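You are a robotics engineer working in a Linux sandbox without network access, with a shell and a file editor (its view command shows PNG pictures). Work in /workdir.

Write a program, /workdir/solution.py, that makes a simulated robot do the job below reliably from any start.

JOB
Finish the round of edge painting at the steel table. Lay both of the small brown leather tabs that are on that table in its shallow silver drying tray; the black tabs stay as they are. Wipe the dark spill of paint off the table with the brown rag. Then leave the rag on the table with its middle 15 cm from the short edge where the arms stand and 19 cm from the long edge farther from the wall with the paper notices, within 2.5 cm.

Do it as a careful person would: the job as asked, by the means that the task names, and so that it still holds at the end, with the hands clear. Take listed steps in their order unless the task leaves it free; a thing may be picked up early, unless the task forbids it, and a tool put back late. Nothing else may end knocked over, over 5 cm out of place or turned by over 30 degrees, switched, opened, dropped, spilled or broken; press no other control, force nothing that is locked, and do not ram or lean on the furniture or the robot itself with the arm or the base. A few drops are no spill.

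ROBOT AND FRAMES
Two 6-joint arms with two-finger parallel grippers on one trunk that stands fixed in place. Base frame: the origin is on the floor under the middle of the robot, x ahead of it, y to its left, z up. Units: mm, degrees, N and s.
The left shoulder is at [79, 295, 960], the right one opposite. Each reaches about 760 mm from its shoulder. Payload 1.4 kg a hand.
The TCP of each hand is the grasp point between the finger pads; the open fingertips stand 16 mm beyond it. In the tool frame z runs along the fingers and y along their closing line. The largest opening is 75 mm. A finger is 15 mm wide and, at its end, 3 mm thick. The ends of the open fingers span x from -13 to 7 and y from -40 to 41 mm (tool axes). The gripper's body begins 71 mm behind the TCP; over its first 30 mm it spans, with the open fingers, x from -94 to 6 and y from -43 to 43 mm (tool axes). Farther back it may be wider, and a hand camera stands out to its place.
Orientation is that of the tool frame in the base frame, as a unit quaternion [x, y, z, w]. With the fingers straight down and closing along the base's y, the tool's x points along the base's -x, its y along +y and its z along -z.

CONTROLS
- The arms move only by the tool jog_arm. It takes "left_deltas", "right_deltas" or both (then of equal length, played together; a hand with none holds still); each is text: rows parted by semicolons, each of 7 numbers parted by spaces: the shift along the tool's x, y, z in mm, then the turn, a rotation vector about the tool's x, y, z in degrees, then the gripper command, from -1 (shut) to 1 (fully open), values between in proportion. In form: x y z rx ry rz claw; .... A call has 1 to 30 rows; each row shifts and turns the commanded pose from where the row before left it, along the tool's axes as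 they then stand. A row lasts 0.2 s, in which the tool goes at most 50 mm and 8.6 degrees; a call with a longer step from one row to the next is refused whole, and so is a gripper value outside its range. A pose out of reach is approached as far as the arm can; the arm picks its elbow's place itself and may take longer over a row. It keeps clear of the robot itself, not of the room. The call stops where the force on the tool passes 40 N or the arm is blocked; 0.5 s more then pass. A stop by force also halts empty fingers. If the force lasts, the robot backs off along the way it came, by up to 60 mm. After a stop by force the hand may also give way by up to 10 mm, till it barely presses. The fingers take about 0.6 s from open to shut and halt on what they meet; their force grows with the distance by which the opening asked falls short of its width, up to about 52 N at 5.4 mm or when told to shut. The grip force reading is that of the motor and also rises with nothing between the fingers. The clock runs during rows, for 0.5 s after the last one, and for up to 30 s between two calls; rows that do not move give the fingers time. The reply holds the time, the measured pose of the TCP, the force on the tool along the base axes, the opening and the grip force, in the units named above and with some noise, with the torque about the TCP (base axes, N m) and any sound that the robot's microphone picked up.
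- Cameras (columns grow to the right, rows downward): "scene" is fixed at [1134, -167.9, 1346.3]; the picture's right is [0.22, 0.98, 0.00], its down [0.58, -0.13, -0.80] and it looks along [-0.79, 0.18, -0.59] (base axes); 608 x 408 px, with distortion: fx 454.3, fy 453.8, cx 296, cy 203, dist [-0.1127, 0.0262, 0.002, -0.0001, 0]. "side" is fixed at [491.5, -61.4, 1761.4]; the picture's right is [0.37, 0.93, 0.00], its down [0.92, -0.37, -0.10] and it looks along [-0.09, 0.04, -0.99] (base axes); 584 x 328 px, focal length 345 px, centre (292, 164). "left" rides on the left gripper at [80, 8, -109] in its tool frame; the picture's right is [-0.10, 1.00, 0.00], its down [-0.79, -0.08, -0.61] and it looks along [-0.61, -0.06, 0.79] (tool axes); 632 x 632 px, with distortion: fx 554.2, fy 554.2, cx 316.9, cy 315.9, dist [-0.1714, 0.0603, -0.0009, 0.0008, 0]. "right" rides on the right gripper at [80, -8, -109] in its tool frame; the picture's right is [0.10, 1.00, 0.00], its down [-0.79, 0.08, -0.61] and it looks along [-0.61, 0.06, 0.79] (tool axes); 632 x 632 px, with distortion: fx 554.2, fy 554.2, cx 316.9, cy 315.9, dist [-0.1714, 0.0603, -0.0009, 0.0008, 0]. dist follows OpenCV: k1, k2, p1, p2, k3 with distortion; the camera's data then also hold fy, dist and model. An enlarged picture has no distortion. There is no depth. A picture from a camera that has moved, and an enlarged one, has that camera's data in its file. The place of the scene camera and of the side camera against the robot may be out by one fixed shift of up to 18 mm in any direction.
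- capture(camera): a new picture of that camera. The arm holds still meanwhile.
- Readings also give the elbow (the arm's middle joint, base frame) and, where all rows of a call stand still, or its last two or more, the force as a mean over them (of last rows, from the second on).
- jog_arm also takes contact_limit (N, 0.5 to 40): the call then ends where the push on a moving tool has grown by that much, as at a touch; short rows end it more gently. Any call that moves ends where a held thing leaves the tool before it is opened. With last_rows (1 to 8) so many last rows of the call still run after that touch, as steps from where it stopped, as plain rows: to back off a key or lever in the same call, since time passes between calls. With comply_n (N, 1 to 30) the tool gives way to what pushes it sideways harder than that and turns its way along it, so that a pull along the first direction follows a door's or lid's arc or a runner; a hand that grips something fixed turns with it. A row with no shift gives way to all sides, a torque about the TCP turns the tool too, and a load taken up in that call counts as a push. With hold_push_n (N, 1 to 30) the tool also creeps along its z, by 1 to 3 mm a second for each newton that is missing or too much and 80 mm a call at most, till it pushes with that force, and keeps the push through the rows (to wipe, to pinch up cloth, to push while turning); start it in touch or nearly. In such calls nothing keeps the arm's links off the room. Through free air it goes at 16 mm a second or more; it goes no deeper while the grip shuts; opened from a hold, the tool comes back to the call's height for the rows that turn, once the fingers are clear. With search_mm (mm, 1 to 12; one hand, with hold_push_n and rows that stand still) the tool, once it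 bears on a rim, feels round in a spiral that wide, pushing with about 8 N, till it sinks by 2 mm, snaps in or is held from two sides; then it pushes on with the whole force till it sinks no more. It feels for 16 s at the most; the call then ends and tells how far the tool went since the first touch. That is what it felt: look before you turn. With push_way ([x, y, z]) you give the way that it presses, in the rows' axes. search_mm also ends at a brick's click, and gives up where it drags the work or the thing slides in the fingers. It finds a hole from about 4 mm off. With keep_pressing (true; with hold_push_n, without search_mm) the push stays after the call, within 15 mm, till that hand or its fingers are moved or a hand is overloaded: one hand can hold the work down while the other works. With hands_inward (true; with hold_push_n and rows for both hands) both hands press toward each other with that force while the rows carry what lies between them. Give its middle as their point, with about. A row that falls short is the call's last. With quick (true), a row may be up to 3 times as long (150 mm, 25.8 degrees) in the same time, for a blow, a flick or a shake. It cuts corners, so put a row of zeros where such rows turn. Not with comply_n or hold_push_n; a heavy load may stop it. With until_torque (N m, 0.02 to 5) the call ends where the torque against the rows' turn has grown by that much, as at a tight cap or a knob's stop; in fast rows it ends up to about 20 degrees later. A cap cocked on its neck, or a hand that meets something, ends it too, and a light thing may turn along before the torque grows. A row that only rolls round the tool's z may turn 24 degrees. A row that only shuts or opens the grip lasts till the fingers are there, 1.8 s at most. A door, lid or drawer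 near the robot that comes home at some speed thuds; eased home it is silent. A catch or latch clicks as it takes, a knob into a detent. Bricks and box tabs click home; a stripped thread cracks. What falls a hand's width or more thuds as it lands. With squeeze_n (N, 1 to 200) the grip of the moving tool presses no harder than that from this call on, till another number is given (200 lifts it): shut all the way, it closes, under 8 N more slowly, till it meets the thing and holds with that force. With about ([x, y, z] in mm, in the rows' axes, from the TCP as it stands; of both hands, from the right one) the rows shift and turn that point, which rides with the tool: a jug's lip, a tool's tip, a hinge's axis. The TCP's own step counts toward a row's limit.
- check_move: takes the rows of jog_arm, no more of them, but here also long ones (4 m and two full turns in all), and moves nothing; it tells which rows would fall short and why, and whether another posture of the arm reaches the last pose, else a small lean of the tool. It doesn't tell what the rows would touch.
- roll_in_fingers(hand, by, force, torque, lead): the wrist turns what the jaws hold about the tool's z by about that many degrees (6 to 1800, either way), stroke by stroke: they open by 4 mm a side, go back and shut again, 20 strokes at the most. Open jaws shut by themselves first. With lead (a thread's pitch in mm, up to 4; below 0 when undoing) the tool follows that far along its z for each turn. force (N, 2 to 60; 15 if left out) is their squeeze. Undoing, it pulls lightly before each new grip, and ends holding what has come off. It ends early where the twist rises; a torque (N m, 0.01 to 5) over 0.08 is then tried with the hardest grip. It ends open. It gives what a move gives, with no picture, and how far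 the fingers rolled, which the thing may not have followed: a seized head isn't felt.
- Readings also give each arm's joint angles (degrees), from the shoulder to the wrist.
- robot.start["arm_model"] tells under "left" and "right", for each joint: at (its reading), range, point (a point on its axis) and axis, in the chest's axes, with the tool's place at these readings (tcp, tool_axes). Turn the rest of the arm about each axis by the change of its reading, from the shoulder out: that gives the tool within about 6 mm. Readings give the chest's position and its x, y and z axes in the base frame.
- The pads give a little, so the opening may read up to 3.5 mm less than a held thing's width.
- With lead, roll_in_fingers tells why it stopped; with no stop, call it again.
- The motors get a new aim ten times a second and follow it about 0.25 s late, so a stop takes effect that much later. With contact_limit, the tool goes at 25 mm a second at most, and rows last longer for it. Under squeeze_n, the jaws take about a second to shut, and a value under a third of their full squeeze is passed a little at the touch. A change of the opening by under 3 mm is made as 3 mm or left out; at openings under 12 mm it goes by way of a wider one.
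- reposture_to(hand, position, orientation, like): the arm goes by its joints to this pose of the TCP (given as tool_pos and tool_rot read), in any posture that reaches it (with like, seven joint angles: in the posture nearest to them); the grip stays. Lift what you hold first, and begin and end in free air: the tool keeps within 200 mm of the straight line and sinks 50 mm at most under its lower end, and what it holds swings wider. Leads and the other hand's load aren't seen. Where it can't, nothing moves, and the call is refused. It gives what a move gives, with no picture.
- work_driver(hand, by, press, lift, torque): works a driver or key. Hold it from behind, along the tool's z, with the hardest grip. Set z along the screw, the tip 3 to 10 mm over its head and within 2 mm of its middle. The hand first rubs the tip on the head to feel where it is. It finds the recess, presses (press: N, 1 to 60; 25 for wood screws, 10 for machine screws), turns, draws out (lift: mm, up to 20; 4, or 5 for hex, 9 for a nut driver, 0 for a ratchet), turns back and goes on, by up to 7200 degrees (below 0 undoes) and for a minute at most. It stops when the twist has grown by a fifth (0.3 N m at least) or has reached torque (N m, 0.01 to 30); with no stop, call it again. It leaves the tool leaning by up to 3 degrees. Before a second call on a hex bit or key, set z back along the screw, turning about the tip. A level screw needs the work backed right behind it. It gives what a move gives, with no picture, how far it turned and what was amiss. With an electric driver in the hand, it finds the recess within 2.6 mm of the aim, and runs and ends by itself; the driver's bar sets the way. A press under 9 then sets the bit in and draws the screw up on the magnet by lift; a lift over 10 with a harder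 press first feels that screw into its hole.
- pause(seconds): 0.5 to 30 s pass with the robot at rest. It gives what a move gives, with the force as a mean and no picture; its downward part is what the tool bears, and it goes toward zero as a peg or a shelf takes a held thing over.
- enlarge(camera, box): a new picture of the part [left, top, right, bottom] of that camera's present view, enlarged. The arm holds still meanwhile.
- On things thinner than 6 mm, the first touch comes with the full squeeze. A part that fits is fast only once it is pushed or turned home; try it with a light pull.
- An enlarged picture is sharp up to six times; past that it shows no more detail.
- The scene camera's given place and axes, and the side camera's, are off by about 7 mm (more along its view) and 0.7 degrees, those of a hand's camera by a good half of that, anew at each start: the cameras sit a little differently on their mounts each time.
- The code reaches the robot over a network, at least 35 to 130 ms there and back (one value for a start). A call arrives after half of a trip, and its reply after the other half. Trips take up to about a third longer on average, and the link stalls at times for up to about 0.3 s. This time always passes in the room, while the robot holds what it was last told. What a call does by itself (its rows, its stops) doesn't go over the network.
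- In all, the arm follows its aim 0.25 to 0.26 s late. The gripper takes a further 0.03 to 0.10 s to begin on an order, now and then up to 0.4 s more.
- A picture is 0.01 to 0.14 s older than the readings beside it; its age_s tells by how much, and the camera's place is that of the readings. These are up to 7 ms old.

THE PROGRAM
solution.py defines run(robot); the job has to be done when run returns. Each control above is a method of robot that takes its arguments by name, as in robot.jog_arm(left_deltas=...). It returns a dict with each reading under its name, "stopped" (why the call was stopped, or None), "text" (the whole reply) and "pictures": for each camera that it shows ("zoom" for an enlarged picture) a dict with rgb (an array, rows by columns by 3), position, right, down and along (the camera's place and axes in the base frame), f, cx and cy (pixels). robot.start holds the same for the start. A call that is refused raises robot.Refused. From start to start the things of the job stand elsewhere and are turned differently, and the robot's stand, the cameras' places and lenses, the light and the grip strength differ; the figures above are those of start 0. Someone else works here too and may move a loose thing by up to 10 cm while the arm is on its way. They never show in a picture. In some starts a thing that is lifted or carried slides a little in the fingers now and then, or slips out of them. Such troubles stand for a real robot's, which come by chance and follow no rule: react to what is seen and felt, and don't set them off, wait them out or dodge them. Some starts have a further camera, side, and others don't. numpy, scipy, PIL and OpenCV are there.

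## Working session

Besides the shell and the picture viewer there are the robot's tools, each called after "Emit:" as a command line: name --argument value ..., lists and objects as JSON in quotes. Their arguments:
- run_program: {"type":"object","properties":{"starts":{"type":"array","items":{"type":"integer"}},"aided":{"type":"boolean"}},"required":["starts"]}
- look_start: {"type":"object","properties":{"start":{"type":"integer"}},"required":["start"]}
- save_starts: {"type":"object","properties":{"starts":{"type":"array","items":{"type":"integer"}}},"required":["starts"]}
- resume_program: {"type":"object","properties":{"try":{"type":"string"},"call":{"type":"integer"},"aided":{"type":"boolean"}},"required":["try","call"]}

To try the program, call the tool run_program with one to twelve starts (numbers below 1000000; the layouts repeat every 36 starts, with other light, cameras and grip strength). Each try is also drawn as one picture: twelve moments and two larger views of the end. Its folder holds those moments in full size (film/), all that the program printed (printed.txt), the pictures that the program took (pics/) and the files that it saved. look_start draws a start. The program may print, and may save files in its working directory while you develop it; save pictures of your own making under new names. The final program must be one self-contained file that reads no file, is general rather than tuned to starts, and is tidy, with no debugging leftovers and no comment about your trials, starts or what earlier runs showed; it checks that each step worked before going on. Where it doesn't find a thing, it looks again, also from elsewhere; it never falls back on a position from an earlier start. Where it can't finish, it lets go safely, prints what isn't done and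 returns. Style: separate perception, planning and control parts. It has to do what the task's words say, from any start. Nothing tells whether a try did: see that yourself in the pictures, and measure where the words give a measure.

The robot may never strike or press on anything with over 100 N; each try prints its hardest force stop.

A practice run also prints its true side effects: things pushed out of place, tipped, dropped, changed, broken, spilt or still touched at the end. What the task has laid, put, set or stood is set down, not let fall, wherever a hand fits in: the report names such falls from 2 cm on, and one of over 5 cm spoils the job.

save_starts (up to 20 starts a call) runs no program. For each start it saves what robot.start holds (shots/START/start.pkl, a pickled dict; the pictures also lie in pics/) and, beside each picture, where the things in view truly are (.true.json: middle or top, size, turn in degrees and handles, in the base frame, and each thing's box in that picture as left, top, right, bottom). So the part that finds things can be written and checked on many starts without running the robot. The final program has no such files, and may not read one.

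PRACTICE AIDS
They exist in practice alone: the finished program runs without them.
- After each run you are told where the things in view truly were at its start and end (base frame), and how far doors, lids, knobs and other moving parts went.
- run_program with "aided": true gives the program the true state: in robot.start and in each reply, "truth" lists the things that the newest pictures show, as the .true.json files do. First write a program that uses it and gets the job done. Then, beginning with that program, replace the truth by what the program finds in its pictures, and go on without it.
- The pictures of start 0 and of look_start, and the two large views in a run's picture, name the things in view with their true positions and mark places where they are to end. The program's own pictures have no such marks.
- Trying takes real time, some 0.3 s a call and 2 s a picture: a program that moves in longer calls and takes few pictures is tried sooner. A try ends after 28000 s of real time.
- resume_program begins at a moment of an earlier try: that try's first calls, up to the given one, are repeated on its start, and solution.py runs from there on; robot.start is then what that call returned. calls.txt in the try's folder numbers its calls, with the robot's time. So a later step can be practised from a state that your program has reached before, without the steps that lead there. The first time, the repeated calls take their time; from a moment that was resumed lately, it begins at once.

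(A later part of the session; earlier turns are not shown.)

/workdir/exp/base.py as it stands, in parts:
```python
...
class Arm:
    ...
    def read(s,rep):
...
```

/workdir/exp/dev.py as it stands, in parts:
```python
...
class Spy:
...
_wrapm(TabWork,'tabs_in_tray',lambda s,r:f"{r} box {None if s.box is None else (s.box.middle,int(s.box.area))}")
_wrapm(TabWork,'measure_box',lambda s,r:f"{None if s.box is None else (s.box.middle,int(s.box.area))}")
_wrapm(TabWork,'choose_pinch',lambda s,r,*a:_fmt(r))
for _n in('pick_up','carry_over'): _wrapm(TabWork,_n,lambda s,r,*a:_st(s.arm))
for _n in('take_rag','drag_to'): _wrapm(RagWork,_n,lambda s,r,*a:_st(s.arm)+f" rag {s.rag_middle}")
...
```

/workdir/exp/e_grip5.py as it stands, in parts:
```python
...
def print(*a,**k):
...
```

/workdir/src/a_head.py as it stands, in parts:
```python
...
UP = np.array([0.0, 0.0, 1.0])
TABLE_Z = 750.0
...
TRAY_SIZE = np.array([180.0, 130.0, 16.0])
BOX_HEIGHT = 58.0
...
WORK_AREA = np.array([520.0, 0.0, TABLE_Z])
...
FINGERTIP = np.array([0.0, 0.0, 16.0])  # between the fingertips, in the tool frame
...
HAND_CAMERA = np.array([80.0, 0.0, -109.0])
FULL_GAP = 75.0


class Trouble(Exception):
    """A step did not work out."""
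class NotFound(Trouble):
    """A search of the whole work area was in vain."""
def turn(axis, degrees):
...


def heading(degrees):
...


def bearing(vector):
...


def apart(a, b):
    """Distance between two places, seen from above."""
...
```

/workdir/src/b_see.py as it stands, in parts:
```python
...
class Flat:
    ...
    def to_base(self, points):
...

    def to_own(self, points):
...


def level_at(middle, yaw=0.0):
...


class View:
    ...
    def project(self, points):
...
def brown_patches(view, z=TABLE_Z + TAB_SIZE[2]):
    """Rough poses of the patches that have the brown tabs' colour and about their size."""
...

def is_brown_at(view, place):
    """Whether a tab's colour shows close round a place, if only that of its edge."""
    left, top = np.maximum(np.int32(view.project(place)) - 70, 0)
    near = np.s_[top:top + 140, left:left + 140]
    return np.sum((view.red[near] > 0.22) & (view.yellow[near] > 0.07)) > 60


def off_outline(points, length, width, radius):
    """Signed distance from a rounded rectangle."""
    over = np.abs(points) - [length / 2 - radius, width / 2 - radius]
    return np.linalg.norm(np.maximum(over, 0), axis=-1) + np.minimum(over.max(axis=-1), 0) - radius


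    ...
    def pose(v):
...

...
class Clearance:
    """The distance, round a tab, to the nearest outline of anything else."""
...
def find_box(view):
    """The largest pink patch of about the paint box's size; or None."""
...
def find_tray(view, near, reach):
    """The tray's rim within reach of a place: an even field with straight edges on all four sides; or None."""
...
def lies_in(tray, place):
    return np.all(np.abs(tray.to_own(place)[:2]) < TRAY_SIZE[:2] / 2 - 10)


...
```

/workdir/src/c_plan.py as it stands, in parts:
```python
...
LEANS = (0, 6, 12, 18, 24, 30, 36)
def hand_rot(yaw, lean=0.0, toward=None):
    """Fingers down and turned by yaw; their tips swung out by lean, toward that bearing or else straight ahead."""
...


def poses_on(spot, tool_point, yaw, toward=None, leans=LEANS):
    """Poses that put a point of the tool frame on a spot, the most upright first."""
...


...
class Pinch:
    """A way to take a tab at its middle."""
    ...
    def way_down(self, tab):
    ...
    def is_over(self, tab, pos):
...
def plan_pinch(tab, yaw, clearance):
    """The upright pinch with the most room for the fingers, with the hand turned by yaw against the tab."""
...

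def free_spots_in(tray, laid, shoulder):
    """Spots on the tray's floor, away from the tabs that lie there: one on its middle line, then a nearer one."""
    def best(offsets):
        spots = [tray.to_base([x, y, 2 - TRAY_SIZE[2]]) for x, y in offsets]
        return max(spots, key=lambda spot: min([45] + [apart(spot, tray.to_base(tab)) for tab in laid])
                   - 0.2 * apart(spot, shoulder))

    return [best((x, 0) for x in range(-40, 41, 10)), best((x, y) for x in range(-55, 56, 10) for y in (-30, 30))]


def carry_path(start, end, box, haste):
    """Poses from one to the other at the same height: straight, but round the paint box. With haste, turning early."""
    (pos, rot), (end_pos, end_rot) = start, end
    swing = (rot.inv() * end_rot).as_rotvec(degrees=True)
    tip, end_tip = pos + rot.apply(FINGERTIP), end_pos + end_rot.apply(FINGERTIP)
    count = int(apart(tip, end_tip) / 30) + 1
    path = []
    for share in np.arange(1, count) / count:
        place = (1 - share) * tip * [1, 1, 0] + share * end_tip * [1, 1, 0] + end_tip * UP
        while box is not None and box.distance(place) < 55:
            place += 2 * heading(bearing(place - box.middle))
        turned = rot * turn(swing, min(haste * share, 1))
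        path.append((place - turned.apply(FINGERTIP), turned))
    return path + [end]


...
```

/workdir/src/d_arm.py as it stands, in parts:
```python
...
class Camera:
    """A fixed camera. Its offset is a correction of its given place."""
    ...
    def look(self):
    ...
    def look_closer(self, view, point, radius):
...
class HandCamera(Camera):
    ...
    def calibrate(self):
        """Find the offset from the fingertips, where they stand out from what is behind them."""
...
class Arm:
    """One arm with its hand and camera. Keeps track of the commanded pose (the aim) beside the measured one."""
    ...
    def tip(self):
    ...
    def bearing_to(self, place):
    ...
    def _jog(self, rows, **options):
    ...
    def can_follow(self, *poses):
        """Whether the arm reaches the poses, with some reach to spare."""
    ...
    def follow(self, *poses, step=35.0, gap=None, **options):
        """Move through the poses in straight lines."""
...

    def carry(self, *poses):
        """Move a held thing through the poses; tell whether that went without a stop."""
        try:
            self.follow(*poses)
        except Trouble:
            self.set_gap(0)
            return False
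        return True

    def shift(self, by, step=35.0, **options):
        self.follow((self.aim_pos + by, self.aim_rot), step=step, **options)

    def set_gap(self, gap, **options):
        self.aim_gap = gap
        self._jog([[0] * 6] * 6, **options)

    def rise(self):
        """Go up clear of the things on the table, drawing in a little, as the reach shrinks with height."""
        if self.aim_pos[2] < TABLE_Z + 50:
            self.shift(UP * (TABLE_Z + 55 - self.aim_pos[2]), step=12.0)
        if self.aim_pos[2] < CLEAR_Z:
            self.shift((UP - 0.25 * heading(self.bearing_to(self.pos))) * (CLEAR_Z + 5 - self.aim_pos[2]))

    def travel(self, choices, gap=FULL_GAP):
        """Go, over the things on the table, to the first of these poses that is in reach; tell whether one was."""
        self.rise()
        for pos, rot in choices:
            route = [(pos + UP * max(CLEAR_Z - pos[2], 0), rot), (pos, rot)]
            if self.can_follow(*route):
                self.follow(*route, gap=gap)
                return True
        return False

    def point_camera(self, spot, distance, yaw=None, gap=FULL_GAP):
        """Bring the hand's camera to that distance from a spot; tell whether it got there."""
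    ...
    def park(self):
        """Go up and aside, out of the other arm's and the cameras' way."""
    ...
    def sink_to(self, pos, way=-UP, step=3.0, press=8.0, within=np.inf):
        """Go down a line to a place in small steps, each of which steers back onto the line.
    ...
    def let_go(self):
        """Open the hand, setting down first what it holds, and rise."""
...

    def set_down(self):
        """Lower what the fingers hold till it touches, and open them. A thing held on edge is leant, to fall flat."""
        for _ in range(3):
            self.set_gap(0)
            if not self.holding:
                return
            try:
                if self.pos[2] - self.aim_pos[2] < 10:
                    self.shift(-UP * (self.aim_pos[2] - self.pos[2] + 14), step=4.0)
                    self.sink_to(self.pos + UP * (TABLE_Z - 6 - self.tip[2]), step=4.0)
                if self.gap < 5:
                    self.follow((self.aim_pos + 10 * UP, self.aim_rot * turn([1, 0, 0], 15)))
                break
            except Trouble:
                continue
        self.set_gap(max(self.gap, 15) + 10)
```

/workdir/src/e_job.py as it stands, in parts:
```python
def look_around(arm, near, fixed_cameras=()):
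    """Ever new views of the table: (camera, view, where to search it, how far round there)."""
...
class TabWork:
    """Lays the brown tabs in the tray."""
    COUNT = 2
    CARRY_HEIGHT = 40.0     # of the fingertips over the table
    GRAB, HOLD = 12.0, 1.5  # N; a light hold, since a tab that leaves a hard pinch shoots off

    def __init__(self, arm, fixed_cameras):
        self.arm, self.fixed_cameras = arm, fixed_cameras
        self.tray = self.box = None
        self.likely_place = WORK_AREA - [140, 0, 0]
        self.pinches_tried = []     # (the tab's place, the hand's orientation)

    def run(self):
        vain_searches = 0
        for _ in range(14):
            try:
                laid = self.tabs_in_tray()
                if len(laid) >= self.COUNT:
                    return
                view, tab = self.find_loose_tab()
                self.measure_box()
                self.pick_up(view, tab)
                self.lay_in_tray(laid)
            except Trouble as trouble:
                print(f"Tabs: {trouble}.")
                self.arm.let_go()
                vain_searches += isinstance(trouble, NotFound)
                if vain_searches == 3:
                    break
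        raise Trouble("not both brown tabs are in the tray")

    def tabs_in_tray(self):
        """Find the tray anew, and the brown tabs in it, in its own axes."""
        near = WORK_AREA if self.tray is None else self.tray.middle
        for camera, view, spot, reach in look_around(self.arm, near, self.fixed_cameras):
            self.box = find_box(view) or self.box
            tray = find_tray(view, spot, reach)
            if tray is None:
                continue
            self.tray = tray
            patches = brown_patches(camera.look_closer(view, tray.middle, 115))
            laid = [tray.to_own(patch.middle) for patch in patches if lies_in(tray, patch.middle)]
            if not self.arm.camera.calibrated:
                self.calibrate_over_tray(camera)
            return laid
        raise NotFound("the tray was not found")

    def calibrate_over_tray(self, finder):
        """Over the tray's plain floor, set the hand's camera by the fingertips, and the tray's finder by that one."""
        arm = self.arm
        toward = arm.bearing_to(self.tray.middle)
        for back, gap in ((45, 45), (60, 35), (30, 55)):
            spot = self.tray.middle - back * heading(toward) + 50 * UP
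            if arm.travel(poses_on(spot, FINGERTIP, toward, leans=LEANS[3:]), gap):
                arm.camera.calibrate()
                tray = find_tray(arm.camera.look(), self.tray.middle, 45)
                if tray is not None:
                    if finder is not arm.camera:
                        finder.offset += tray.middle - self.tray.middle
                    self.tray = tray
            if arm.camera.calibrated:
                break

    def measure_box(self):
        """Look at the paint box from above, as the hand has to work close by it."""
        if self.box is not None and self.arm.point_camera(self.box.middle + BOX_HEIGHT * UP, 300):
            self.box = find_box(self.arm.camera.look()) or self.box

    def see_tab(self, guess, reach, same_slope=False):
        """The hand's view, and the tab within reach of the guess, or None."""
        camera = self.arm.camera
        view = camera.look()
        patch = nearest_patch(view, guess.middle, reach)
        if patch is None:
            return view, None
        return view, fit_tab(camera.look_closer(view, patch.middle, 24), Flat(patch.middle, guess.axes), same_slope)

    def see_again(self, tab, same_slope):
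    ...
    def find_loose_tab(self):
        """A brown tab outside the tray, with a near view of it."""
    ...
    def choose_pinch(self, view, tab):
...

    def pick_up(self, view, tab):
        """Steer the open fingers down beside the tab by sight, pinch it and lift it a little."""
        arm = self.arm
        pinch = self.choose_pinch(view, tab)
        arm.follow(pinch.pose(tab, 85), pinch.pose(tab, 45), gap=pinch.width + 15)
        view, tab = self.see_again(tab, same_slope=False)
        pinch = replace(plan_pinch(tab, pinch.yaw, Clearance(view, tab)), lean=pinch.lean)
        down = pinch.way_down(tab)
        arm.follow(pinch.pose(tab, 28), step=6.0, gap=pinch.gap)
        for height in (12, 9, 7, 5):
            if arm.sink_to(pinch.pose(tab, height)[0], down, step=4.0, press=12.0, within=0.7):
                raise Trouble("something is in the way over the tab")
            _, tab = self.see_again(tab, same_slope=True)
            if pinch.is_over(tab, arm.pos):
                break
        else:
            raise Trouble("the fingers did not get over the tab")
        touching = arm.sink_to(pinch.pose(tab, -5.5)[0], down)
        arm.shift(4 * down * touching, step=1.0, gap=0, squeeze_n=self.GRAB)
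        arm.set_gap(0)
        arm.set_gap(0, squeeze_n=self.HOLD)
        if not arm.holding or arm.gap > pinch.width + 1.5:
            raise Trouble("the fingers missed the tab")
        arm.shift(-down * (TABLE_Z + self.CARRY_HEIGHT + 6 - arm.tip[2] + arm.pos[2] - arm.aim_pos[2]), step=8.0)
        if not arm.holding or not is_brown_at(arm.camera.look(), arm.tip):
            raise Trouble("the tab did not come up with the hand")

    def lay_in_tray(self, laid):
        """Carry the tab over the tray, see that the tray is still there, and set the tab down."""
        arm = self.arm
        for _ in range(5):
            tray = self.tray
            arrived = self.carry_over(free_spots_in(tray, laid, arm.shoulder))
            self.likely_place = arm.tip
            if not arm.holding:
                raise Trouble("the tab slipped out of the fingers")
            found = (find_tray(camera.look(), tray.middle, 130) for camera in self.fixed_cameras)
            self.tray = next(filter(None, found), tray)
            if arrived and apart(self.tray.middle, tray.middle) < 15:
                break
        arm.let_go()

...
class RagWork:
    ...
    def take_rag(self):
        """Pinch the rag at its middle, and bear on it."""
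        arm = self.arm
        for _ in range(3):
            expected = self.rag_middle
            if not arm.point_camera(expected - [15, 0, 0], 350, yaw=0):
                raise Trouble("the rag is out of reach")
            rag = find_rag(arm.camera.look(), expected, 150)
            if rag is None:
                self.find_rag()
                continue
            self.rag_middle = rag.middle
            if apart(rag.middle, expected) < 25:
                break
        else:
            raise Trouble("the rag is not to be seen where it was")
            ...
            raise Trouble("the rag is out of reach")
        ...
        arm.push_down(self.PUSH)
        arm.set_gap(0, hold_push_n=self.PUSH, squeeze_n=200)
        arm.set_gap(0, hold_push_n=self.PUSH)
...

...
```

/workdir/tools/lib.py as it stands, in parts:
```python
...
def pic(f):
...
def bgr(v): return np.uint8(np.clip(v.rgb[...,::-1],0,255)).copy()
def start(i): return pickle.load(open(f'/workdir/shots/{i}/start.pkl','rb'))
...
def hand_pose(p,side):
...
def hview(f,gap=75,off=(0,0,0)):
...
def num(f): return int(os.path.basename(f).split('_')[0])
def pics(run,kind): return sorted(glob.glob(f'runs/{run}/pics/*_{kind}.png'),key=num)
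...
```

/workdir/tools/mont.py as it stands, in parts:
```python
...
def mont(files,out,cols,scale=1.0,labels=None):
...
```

```bash
cd /workdir; cut -c1-170 runs/027_start12/trace.txt | grep  "tabs_in_tray\|carry_over\|find_tray" | head -16; python3 - <<'EOF'
exec(open('tools/lib.py').read())
s=pics('027_start12','scene'); print([num(f) for f in s])
z=[f for f in pics('027_start12','zoom') if any(num(f)==num(g)+1 for g in s)]
mont('view/a.png',s[:5]+z[1:3],4,0.62) if False else os.system('python3 tools/mont.py view/a.png 3 0.7 '+' '.join(s[1:5]+z[1:3]))
EOF
```

```text
[  2    2.6] find_tray -> Flat([ 643. -281.  766.] yaw 0 tilt [0. 0.])
[  7    9.1] find_tray -> Flat([ 619.7 -296.3  766. ] yaw 3 tilt [0. 0.])
[  7    9.1] tabs_in_tray [] box (array([ 416.1, -218.6,  750. ]), 19362)
[ 59   53.1] carry_over tip [ 585.  -298.9  798.5] lag [ 4.8 -0.4  8.4] gap 15.1 lean 13
[ 60   53.1] find_tray -> Flat([ 620.7 -295.3  766. ] yaw 0 tilt [0. 0.])
[ 79   77.0] find_tray -> Flat([ 615.7 -294.4  766. ] yaw -3 tilt [0. 0.])
[ 80   77.0] tabs_in_tray [array([-76.8,  -4.8, -14. ])] box (array([ 415.1, -227.7,  750. ]), 12978)
[136  134.6] carry_over tip [ 582.  -294.   791.6] lag [-3.9 -1.1  1.6] gap 15.1 lean 18
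[137  134.6] find_tray -> Flat([ 616.7 -295.4  766. ] yaw 0 tilt [0. 0.])
[153  155.6] find_tray -> Flat([ 617.6 -296.5  766. ] yaw -3 tilt [0. 0.])
[154  155.6] tabs_in_tray [array([-73.5,  -4.9, -14. ])] box (array([ 411. , -230.5,  750. ]), 14016)
[270  220.0] find_tray -> Flat([ 619. -297.  766.] yaw 0 tilt [0. 0.])
[271  220.0] tabs_in_tray [array([-75.5,  -0.6, -14. ])] box (array([ 392.3, -233.2,  750. ]), 19283)
[388  287.7] find_tray -> Flat([ 621. -297.  766.] yaw 0 tilt [0. 0.])
[389  287.7] tabs_in_tray [array([-77.5,  -0.5, -14. ])] box (array([ 392.6, -233.2,  750. ]), 19281)
[0, 2, 68, 91, 157, 175, 298, 420, 541, 638, 672]
```

View /workdir/view/a.png

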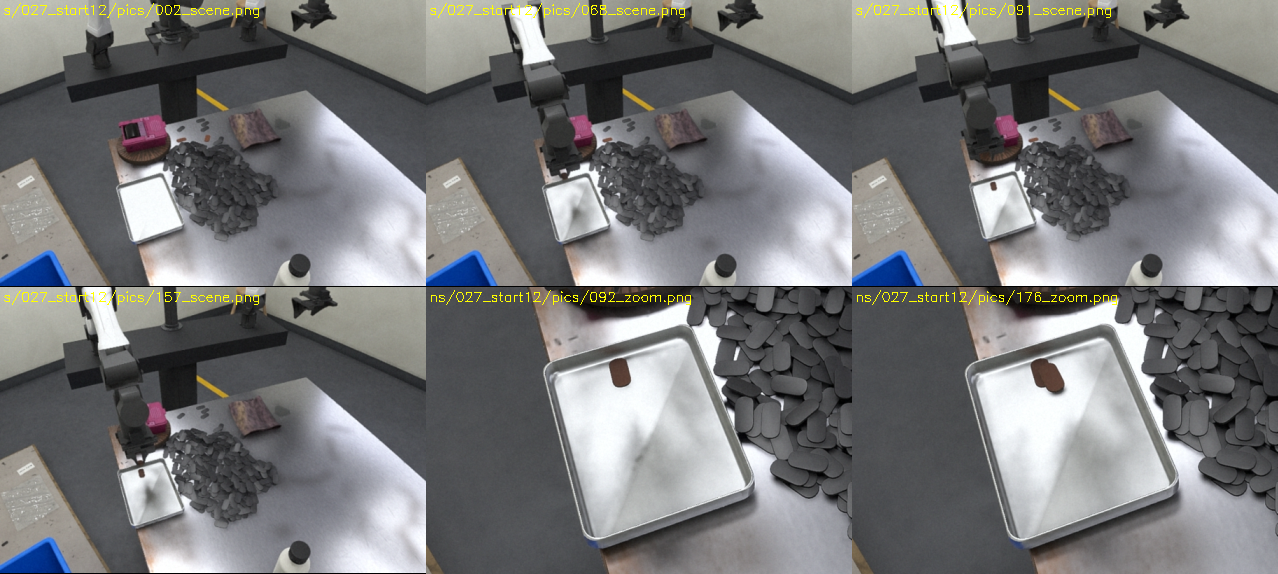

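```bash
cd /workdir; sed -n 2,4p runs/027_start12/trace.txt | cut -c1-200; python3 - <<'EOF'
exec(open('tools/lib.py').read())
ims=[]
for run,tr_ in (('027_start12',(650,-295)),('027_start10',(650,-195)),('027_start0',(600,-245))):
    f=pics(run,'right')[2]; v=hview(f,45); im=bgr(v)
    t=find_tray(v,np.array([*tr_,766.]),45); print(f,t.middle)
    for T_,c in ((t,(0,0,255)),(level_at([*tr_,766]),(0,255,0))):
        cv2.polylines(im,[np.int32(v.project(T_.to_base(np.array([[-90,-65],[90,-65],[90,65],[-90,65]]))))],True,c,1)
    ims.append(im)
cv2.imwrite('view/a.png',cv2.resize(np.hstack(ims),None,fx=0.8,fy=0.8))
EOF
```

```text
[  5    9.1] travel True right tip [ 600.9 -285.1  828.8] lag [ 2.6 -2.6 12.7] gap 45.1 lean 19
[  6    9.1] measure_camera_offset -> [-1.9 -1.  -2.9]
[  7    9.1] find_tray -> Flat([ 619.7 -296.3  766. ] yaw 3 tilt [0. 0.])
runs/027_start12/pics/008_right.png [ 613.93 -294.91  766.  ]
runs/027_start10/pics/009_right.png [ 654.29 -189.23  766.  ]
runs/027_start0/pics/008_right.png [ 594.99 -238.15  766.  ]
```

View /workdir/view/a.png

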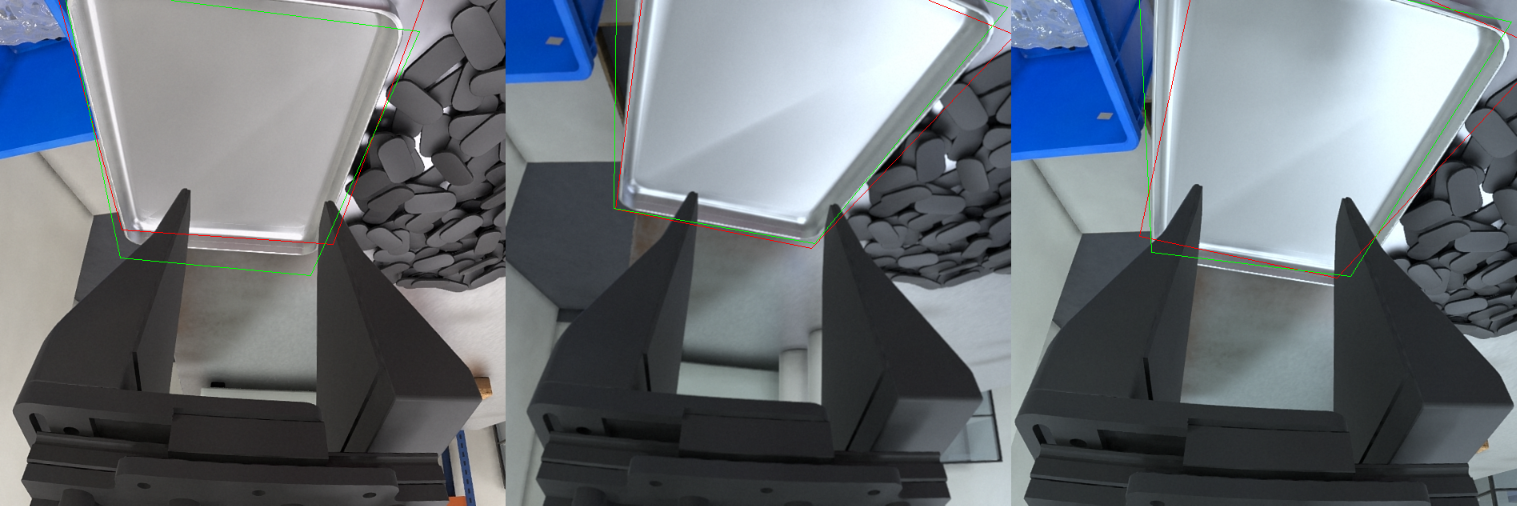

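```bash
cd /workdir; python3 - <<'EOF'
exec(open('tools/lib.py').read())
import re
for run in '027_start7 027_start10 027_start5 027_start12 027_start1 027_start0'.split():
    off=np.array([float(x) for x in re.search(r'measure_camera_offset -> \[(.*)\]',open(f'runs/{run}/trace.txt').read()).group(1).split()])
    zs={num(f) for f in pics(run,'zoom')}
    for f in pics(run,'right'):
        p=pic(f); pos,R=hand_pose(p,'right'); tip=pos+R.apply(FINGERTIP)
        if num(f)+1 in zs or not 775<tip[2]<795: continue
        v=hview(f,15,off); c=np.int32(v.project(pos+R.apply([0,0,14]))); w=np.s_[c[1]-8:c[1]+9,c[0]-8:c[0]+9]
        print(run,num(f),np.percentile(v.red[w],[50,85]),np.percentile(v.yellow[w],[50,85]),np.percentile((v.red+v.yellow)[w],85).round(2))
EOF
```

```text
027_start7 56 [0.43 0.44] [0.32 0.33] 0.77
027_start7 186 [0.33 0.36] [0.21 0.24] 0.59
027_start10 55 [0.41 0.43] [0.29 0.31] 0.74
027_start10 140 [0.25 0.27] [0.11 0.14] 0.41
027_start10 238 [0.41 0.43] [0.26 0.28] 0.71
027_start5 60 [0.38 0.39] [0.26 0.26] 0.65
027_start5 172 [0.01 0.01] [0.   0.01] 0.02
027_start5 380 [0.32 0.35] [0.19 0.22] 0.58
027_start12 59 [0.43 0.45] [0.3  0.35] 0.82
027_start12 144 [0.34 0.35] [0.19 0.2 ] 0.54
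027_start1 60 [0.31 0.33] [0.19 0.21] 0.54
027_start1 169 [0.04 0.21] [0.04 0.27] 0.48
027_start1 228 [0.25 0.27] [0.14 0.15] 0.41
027_start0 56 [0.4  0.42] [0.26 0.26] 0.68
027_start0 144 [0.37 0.38] [0.23 0.25] 0.63
```

```bash
cd /workdir; python3 - <<'EOF'
def sub(f,old,new):
    s=open(f).read(); assert old in s,(f,old); open(f,'w').write(s.replace(old,new,1))
def cut(f,a,b,new):
    s=open(f).read(); i=s.index(a); j=s.index(b,i) if b else len(s); open(f,'w').write(s[:i]+new+s[j:])

cut('src/b_see.py','def is_brown_at','def off_outline','''def is_brown_at(view, place):
    """Whether a brown tab's face or edge shows at a place."""
    column, row = np.int32(view.project(place))
    return np.percentile((view.red + view.yellow)[row - 8:row + 9, column - 8:column + 9], 85) > 0.2


''')
sub('src/b_see.py','TRAY_SIZE[:2] / 2 - 10)','TRAY_SIZE[:2] / 2 - 4)')
cut('src/c_plan.py','def free_spots_in','def carry_path','''def free_spots_in(tray, laid, shoulder):
    """Spots on the tray's floor, away from the tabs that lie there: one on its middle line, then a nearer one."""
    def best(offsets):
        spots = [tray.to_base([x, y, 2 - TRAY_SIZE[2]]) for x, y in offsets]
        return max(spots, key=lambda spot: min([60] + [apart(spot, tray.to_base(tab)) for tab in laid])
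                   - 0.2 * apart(spot, shoulder))

    return [best((x, 0) for x in range(-35, 36, 10)), best((x, y) for x in (-50, -10) for y in (-25, 25))]


''')
sub('src/a_head.py','FULL_GAP = 75.0\n','FULL_GAP = 75.0\nFULL_SQUEEZE = 200.0                    # N; more than the gripper has\n')
cut('src/d_arm.py','    def carry(self','    def shift(','''    def carry(self, *poses, **options):
        """Move a held thing through the poses; tell whether that went without a stop."""
        try:
            self.follow(*poses, **options)
        except Trouble:
            self.hold()
            return False
        return True

''')
cut('src/d_arm.py','    def set_gap(','    def rise(','''    def set_gap(self, gap, **options):
        self.aim_gap = gap
        self._jog([[0] * 6] * 6, **options)
        if gap:
            self.aim_gap = min(self.gap, FULL_GAP)

    def grip(self, force):
        """Shut the fingers with that force, and again where that was cut short because a thing shifted in them."""
        try:
            self.set_gap(0, squeeze_n=force)
        except Trouble:
            self.set_gap(0, squeeze_n=force)

    def hold(self):
        """Grip firmly, but a thin thing just so that it still shows in the gap; tell whether a thing is held."""
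        if self.gap > 5:
            self.grip(FULL_SQUEEZE)
        if self.gap <= 5:
            self.grip(8)
        return self.holding

''')
cut('src/d_arm.py','    def set_down(',None,'''    def set_down(self):
        """Lower what the fingers hold, easing the grip before it touches, and open them."""
        for _ in range(3):
            try:
                if self.hold():
                    self.shift(-UP * (self.aim_pos[2] - self.pos[2] + 12), step=4.0)
                    touching = self.sink_to(self.pos + UP * (TABLE_Z + 15 - self.tip[2]), step=4.0)
                    self.grip(2)
                    if not touching:
                        self.sink_to(self.pos + UP * (TABLE_Z - 6 - self.tip[2]), step=2.5, press=6.0)
                    if self.gap <= 5:       # held on edge: lean it, so that it comes to lie flat
                        self.follow((self.aim_pos + 8 * UP, self.aim_rot * turn([1, 0, 0], 15)))
                break
            except Trouble:
                continue
        self.set_gap(max(self.gap, 15) + 10)
''')
f='src/e_job.py'
sub(f,'''    CARRY_HEIGHT = 40.0     # of the fingertips over the table
    GRAB, HOLD = 12.0, 1.5  # N; a light hold, since a tab that leaves a hard pinch shoots off
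''','''    CARRY_HEIGHT = 38.0     # of the fingertips over the table
    FIRST_SQUEEZE = 4.0     # N; a harder first touch may flick the tab away
''')
sub(f,'''        self.tray = self.box = None
''','''        self.tray = self.box = None
        self.tray_checked = False
''')
sub(f,'''                self.measure_box()
''','''                self.survey()
''')
cut(f,'    def tabs_in_tray','    def see_tab','''    def tabs_in_tray(self):
        """Find the tray anew, and the brown tabs in it, in its own axes."""
        near = WORK_AREA if self.tray is None else self.tray.middle
        for camera, view, spot, reach in look_around(self.arm, near, self.fixed_cameras):
            self.box = find_box(view) or self.box
            tray = find_tray(view, spot, reach)
            if tray is not None:
                self.tray = tray
                patches = brown_patches(camera.look_closer(view, tray.middle, 115))
                return [tray.to_own(patch.middle) for patch in patches if lies_in(tray, patch.middle)]
        raise NotFound("the tray was not found")

    def calibrate_camera(self):
        """Set the hand's camera by the fingertips, over the tray, against whose plain floor they stand out."""
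        arm = self.arm
        toward = arm.bearing_to(self.tray.middle)
        for back, gap in ((45, 45), (60, 35), (30, 55)):
            poses = poses_on(self.tray.middle - back * heading(toward) + 50 * UP, FINGERTIP, toward, leans=LEANS[3:])
            if not arm.camera.calibrated and arm.travel(poses, gap):
                arm.camera.calibrate()

    def survey(self):
        """Look from above at the tray, to set the fixed cameras by it, and at the paint box, to keep off it."""
        arm = self.arm
        if not self.tray_checked and arm.point_camera(self.tray.middle - [25, 0, 0], 300):
            tray = find_tray(arm.camera.look(), self.tray.middle, 45)
            if tray is not None:
                self.tray, self.tray_checked = tray, True
                arm.point_camera(self.likely_place, 330)
                for camera in self.fixed_cameras:
                    seen = find_tray(camera.look(), tray.middle, 45)
                    if seen is not None:
                        camera.offset += tray.middle - seen.middle
        if self.box is not None and arm.point_camera(self.box.middle + BOX_HEIGHT * UP, 300):
            self.box = find_box(arm.camera.look()) or self.box

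''')
sub(f,'''                view, tab = self.find_loose_tab()
''','''                self.calibrate_camera()
                view, tab = self.find_loose_tab()
''')
cut(f,'    def pick_up(','    def lay_in_tray','''    def reach_round(self, tab, pinch):
        """Steer the open fingers down on both sides of the tab by sight, till they touch what it lies on."""
        arm = self.arm
        arm.follow(pinch.pose(tab, 85), pinch.pose(tab, 45), gap=pinch.width + 15)
        view, tab = self.see_again(tab, same_slope=False)
        pinch = replace(plan_pinch(tab, pinch.yaw, Clearance(view, tab)), lean=pinch.lean)
        down = pinch.way_down(tab)
        arm.set_gap(pinch.gap)
        arm.follow(pinch.pose(tab, 28), step=6.0)
        for height in (11, 8, 6, 5):
            if arm.sink_to(pinch.pose(tab, height)[0], down, step=4.0, press=12.0, within=0.7):
                raise Trouble("something is in the way over the tab")
            _, tab = self.see_again(tab, same_slope=True)
            if pinch.is_over(tab, arm.pos):
                break
        else:
            raise Trouble("the fingers did not get over the tab")
        arm.sink_to(pinch.pose(tab, -4.5)[0], down, step=1.5, press=6.5)
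        if (arm.pos - pinch.pose(tab, 0)[0]) @ down < 1.0:
            raise Trouble("the fingers did not get down beside the tab")
        return down

    def pick_up(self, view, tab):
        arm = self.arm
        pinch = self.choose_pinch(view, tab)
        down = self.reach_round(tab, pinch)
        arm.grip(self.FIRST_SQUEEZE)
        on_edge = 1.0 < arm.gap < 2.5
        if not on_edge and abs(arm.gap - pinch.width + 0.8) > 1.6:
            arm.set_gap(arm.gap + 4)
            raise Trouble("the fingers missed the tab")
        if arm.hold():
            arm.carry((arm.pos - down * (TABLE_Z + self.CARRY_HEIGHT + 6 - arm.tip[2]), arm.aim_rot), step=8.0)
        if not arm.holding or not is_brown_at(arm.camera.look(), arm.pos + arm.rot.apply(FINGERTIP - 2 * UP)):
            raise Trouble("the tab did not come up with the hand")

''')
sub(f,"squeeze_n=200","squeeze_n=FULL_SQUEEZE")
sub('exp/dev.py',"'measure_box'","'survey'")
sub('exp/dev.py',"for _n in('pick_up'","for _n in('reach_round','pick_up'")
EOF
sed -n '/def let_go/,/def set_down/p' src/d_arm.py; ./build.sh exp/dev.py
```

```text
    def let_go(self):
        """Open the hand, setting down first what it holds, and rise."""
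        if self.pushing:
            self.shift(8 * UP, step=2.0)
            self.set_gap(60)
            self.shift(70 * UP, step=12.0)
            self.aim_pos, self.pushing = self.pos, False
            as_read = (self.hidden_tilt.inv() * self.aim_rot).as_quat()
            self._read(self.robot.reposture_to(hand=self.side, position=self.pos.tolist(),
                                               orientation=as_read.tolist(), like=self.joints))
        elif self.aim_gap == 0:
            self.set_down()
        self.rise()

    def set_down(self):
1269 solution.py
```

```bash
cd /workdir; python3 - <<'EOF'
def sub(f,old,new):
    s=open(f).read(); assert old in s,(f,old); open(f,'w').write(s.replace(old,new,1))
s=open('src/d_arm.py').read(); i=s.index('    def set_down(')
open('src/d_arm.py','w').write(s[:i]+'''    def set_down(self):
        """Lower what the fingers hold, easing the grip before it touches, and open them."""
        for _ in range(3):
            try:
                if not self.hold():
                    return
                self.shift(-UP * (self.aim_pos[2] - self.pos[2] + 12), step=4.0)
                touching = self.sink_to(self.pos + UP * (TABLE_Z + 15 - self.tip[2]), step=4.0)
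                self.grip(2)
                if not touching:
                    self.sink_to(self.pos + UP * (TABLE_Z - 6 - self.tip[2]), step=2.5, press=6.0)
                if self.gap <= 5:       # held on edge: lean it, so that it comes to lie flat
                    self.follow((self.aim_pos + 8 * UP, self.aim_rot * turn([1, 0, 0], 15)))
                break
            except Trouble:
                continue
        self.set_gap(max(self.gap, 15) + 10)
''')
sub('src/e_job.py','''            arm.set_gap(arm.gap + 4)
''','''            if arm.holding:
                arm.set_gap(arm.gap + 4)
''')
EOF
cat > exp/e_lean.py <<'EOF'
_P=open('res.txt','w')
def print(*a,**k):
    import builtins; k.setdefault('file',_P); k['flush']=True; builtins.print(*a,**k)
SQ=((0,0),(0,-18),(0,18),(0,30),(90,0),(90,18),(90,-12))
def run(robot):
    r=Spy(robot)
    arm=Arm(r,'left'); right=Arm(r,'right'); right.park()
    w=TabWork(arm,[Camera(r,'scene')])
    T0=robot.start['truth']
    tray=[t for t in T0 if t['name']=='drying tray'][0]; off=np.array(tray['centre'])*[1,1,0]-[600,-245,0]
    w.tray=level_at(tray['centre'])
    home=np.array([460,off[1]+340,750])
    arm.travel([(home+[0,0,80],hand_rot(0,10))],45); arm.camera.calibrate()
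    w.likely_place=off+[422,-15,750]
    view,tab=w.find_loose_tab()
    def truth(cam='left'):
        rep=r.capture(camera=cam)
        ts=[t for t in rep.get('truth',[]) if t['name']=='leather tab' and np.linalg.norm(np.array(t['centre'])-tab1)>4]
        t=ts[0]
        return np.array([*t['centre'],t['yaw'],t['tilt']])
    tab1=np.array(T0[0]['centre'])
    rng=np.random.default_rng(int(abs(robot.start['right_tool_pos'][0])*10))
    order=[(0,6)]+[SQ[k] for _ in range(3) for k in rng.permutation(len(SQ))]
    for n,(kind,lean) in enumerate(order):
      try:
        yaw=min((kind,kind+180),key=lambda y:abs((bearing(tab.axes.apply(heading(y)))-arm.bearing_to(tab.middle)+180)%360-180))
        W=31.0 if kind else 16.0; p=Pinch(yaw,np.zeros(2),W+6,W,0,lean)
        if not arm.can_follow(p.pose(tab,85),p.pose(tab,0)): print('unreach',kind,lean); continue
        w.choose_pinch=lambda v,t:p
        print(f"kind {kind:2d} lean {lean:3d}",end=' ')
        w.pick_up(view,tab)
        b=truth(); print(f"gap {arm.gap} dz {b[2]-arm.tip[2]:.0f} tilt {b[4]:.0f}",end=' ')
        rot=hand_rot(rng.uniform(-30,30),max(lean,0)*rng.integers(2)+6)
        if n==0: arm.follow((off+[400,0,830],arm.aim_rot),(off+[400,220,830],rot),(home+[0,0,56],rot))
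        else: arm.follow((home+[100,-30,56],hand_rot(rng.choice([-50,50]),10)),(home+[0,0,56],rot))
        c=truth(); print('held',arm.gap,'tilt',c[4],end=' ')
        arm.set_down(); print('down',arm.gap)
        tab=level_at([*arm.tip[:2],754],bearing(arm.rot.apply([-1,0,0]))-yaw)
        arm.shift(UP*55,step=12)
        view,tab=w.see_again(tab,False)
      except Trouble as e:
        at=arm.tip; g=arm.gap
        try:
            arm.let_go(); c=truth('scene'); print('TROUBLE',str(e)[-60:][:45],g,at-home,'flew',c[:3]-at,f"dist {apart(c,at):.0f}",c[4])
            if c[2]<740 or not arm.point_camera(c[:3],225): print('gone'); break
            view,tab=w.see_tab(level_at(c[:3],c[3]),30)
            if tab is None: print('gone'); break
        except Trouble as e: print(e); break
    arm.rise()
EOF
./build.sh exp/dev.py exp/e_lean.py
```

```text
1320 solution.py
```

Emit:
run_program --starts '[5,10,7]' --aided true

```text
start 5: the program ran to its end; ended at 867 s after 780 calls; force stops 0; side effects: none; picture: runs/029_start5/film.png
truly, at the start (base frame, mm): leather tab middle [367.0, -85.0, 751.0], turned -106.0 degrees; drying tray middle [600.0, -245.0, 758.0], turned 0.0 degrees; leather tab middle [422.0, -15.0, 751.0], turned -90.0 degrees; wiping rag middle [436.0, 143.0, 760.0], its own corners [[357.0, 187.0, 759.0], [362.0, 91.0, 762.0], [510.0, 70.0, 757.0], [502.0, 163.0, 760.0]], 39% lying open; steel table top [930.0, 80.0, 750.0], turned -90.0 degrees; pink paint box flap middle [364.0, -152.0, 807.0], turned to -0.0 degrees (shut 0.0, open 115.0); leather tab middle [340.0, -68.0, 751.0], turned -58.0 degrees; edge paint box middle [360.0, -194.0, 788.0], turned -95.0 degrees; pink box roller middle [358.0, -224.0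, 794.0], turned to 0.0 degrees (shut 0.0, open 360.0); leather tab middle [324.0, 7.0, 751.0], turned -88.0 degrees; leather tab middle [346.0, 14.0, 751.0], turned -66.0 degrees; leather tab middle [370.0, 3.0, 751.0], turned -68.0 degrees; round bamboo stand middle [374.0, -198.0, 759.0], turned -90.0 degrees; leather tab middle [419.0, -96.0, 754.0], turned -45.0 degrees; leather tab middle [423.0, -82.0, 753.0], turned -13.0 degrees; leather tab middle [432.0, -75.0, 759.0], turned 2.0 degrees
truly, at the end (base frame, mm): leather tab middle [367.0, -85.0, 751.0], turned -106.0 degrees; drying tray middle [600.0, -245.0, 758.0], turned 0.0 degrees; leather tab middle [466.0, 335.0, 758.0], turned 161.0 degrees; wiping rag middle [436.0, 143.0, 760.0], its own corners [[357.0, 187.0, 759.0], [362.0, 91.0, 762.0], [510.0, 70.0, 757.0], [502.0, 163.0, 760.0]], 39% lying open; steel table top [930.0, 80.0, 750.0], turned -90.0 degrees; pink box roller middle [358.0, -224.0, 794.0], turned to 0.0 degrees (shut 0.0, open 360.0); leather tab middle [499.0, 76.0, 751.0], turned -45.0 degrees; edge paint box middle [360.0, -194.0, 788.0], turned -95.0 degrees; leather tab middle [526.0, 47.0, 753.0], turned 3.0 degrees; leather tab middle [519.0, 42.0, 758.0], turned 1.0 degrees; round bamboo stand middle [374.0, -198.0, 759.0], turned -90.0 degrees; leather tab middle [482.0, 30.0, 754.0], turned 33.0 degrees; leather tab middle [516.0, 32.0, 756.0], turned -33.0 degrees; pink paint box flap middle [364.0, -152.0, 807.0], turned to -0.0 degrees (shut 0.0, open 115.0); leather tab middle [562.0, 44.0, 752.0], turned 7.0 degrees; leather tab middle [627.0, 71.0, 755.0], turned 25.0 degrees
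truly, parts that move: pink paint box flap turns from 0 (shut) to 115 (open) degrees: -0 at the start, -0 to -0 on the way, -0 at the end; pink box roller turns from 0 (shut) to 360 (open) degrees: 0 at the start, 0 to 0 on the way, 0 at the end

start 10: the program ran to its end; ended at 1071 s after 999 calls; force stops 0; side effects: none; picture: runs/029_start10/film.png
truly, at the start (base frame, mm): leather tab middle [424.0, -24.0, 751.0], turned 59.0 degrees; drying tray middle [650.0, -195.0, 758.0], turned 0.0 degrees; leather tab middle [457.0, 43.0, 751.0], turned 166.0 degrees; wiping rag middle [486.0, 193.0, 760.0], its own corners [[407.0, 237.0, 759.0], [412.0, 141.0, 762.0], [560.0, 120.0, 757.0], [552.0, 213.0, 760.0]], 39% lying open; steel table top [980.0, 130.0, 750.0], turned -90.0 degrees; pink box roller middle [408.0, -174.0, 794.0], turned to 0.0 degrees (shut 0.0, open 360.0); leather tab middle [374.0, 57.0, 751.0], turned -88.0 degrees; leather tab middle [397.0, 64.0, 751.0], turned -66.0 degrees; leather tab middle [420.0, 53.0, 751.0], turned -68.0 degrees; edge paint box middle [410.0, -144.0, 788.0], turned -95.0 degrees; leather tab middle [489.0, 77.0, 751.0], turned -40.0 degrees; round bamboo stand middle [424.0, -149.0, 759.0], turned -90.0 degrees; leather tab middle [497.0, 64.0, 753.0], turned -79.0 degrees; pink paint box flap middle [414.0, -102.0, 807.0], turned to -0.0 degrees (shut 0.0, open 115.0); leather tab middle [549.0, 126.0, 751.0], turned -45.0 degrees; leather tab middle [520.0, 75.0, 752.0], turned 75.0 degrees
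truly, at the end (base frame, mm): leather tab middle [424.0, -24.0, 751.0], turned 59.0 degrees; drying tray middle [650.0, -195.0, 758.0], turned 0.0 degrees; leather tab middle [464.0, 382.0, 751.0], turned 159.0 degrees; wiping rag middle [486.0, 193.0, 760.0], its own corners [[407.0, 237.0, 759.0], [412.0, 141.0, 762.0], [560.0, 120.0, 757.0], [552.0, 213.0, 760.0]], 39% lying open; steel table top [980.0, 130.0, 750.0], turned -90.0 degrees; leather tab middle [549.0, 125.0, 751.0], turned -45.0 degrees; leather tab middle [489.0, 77.0, 751.0], turned -40.0 degrees; leather tab middle [569.0, 92.0, 758.0], turned 1.0 degrees; leather tab middle [576.0, 96.0, 753.0], turned 3.0 degrees; leather tab middle [532.0, 80.0, 754.0], turned 33.0 degrees; leather tab middle [520.0, 75.0, 752.0], turned 75.0 degrees; leather tab middle [566.0, 82.0, 756.0], turned -33.0 degrees; leather tab middle [497.0, 64.0, 753.0], turned -79.0 degrees; leather tab middle [397.0, 64.0, 751.0], turned -66.0 degrees; leather tab middle [558.0, 78.0, 752.0], turned 15.0 degrees; leather tab middle [585.0, 86.0, 751.0], turned -13.0 degrees
truly, parts that move: pink box roller turns from 0 (shut) to 360 (open) degrees: 0 at the start, 0 to 0 on the way, 0 at the end; pink paint box flap turns from 0 (shut) to 115 (open) degrees: -0 at the start, -0 to -0 on the way, -0 at the end

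start 7: the program ran to its end; ended at 1332 s after 1260 calls; force stops 0; side effects: none; picture: runs/029_start7/film.png
truly, at the start (base frame, mm): leather tab middle [372.0, -35.0, 751.0], turned 171.0 degrees; drying tray middle [600.0, -195.0, 758.0], turned 0.0 degrees; leather tab middle [422.0, 35.0, 751.0], turned -90.0 degrees; wiping rag middle [436.0, 193.0, 760.0], its own corners [[357.0, 237.0, 759.0], [362.0, 141.0, 762.0], [510.0, 120.0, 757.0], [502.0, 213.0, 760.0]], 39% lying open; steel table top [930.0, 130.0, 750.0], turned -90.0 degrees; pink box roller middle [358.0, -174.0, 794.0], turned to 0.0 degrees (shut 0.0, open 360.0); leather tab middle [347.0, 64.0, 751.0], turned -66.0 degrees; leather tab middle [499.0, 126.0, 751.0], turned -45.0 degrees; leather tab middle [324.0, 57.0, 751.0], turned -88.0 degrees; leather tab middle [439.0, 77.0, 751.0], turned -40.0 degrees; leather tab middle [370.0, 53.0, 751.0], turned -68.0 degrees; edge paint box middle [360.0, -144.0, 788.0], turned -95.0 degrees; leather tab middle [447.0, 64.0, 753.0], turned -79.0 degrees; leather tab middle [470.0, 75.0, 752.0], turned 75.0 degrees; leather tab middle [482.0, 80.0, 754.0], turned 33.0 degrees; leather tab middle [519.0, 92.0, 758.0], turned 1.0 degrees
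truly, at the end (base frame, mm): leather tab middle [372.0, -35.0, 751.0], turned 171.0 degrees; drying tray middle [600.0, -195.0, 758.0], turned 0.0 degrees; leather tab middle [464.0, 384.0, 751.0], turned -5.0 degrees; wiping rag middle [436.0, 193.0, 760.0], its own corners [[357.0, 237.0, 759.0], [362.0, 141.0, 762.0], [510.0, 120.0, 757.0], [502.0, 213.0, 760.0]], 39% lying open; steel table top [930.0, 130.0, 750.0], turned -90.0 degrees; leather tab middle [499.0, 126.0, 751.0], turned -45.0 degrees; leather tab middle [526.0, 96.0, 753.0], turned 3.0 degrees; leather tab middle [519.0, 92.0, 758.0], turned 1.0 degrees; leather tab middle [482.0, 80.0, 754.0], turned 33.0 degrees; leather tab middle [516.0, 82.0, 756.0], turned -33.0 degrees; leather tab middle [439.0, 77.0, 751.0], turned -40.0 degrees; pink box roller middle [358.0, -174.0, 794.0], turned to 0.0 degrees (shut 0.0, open 360.0); leather tab middle [470.0, 75.0, 752.0], turned 75.0 degrees; leather tab middle [561.0, 90.0, 756.0], turned 33.0 degrees; leather tab middle [627.0, 121.0, 755.0], turned 25.0 degrees; leather tab middle [639.0, 126.0, 758.0], turned -51.0 degrees
truly, parts that move: pink box roller turns from 0 (shut) to 360 (open) degrees: 0 at the start, 0 to 0 on the way, 0 at the end
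```

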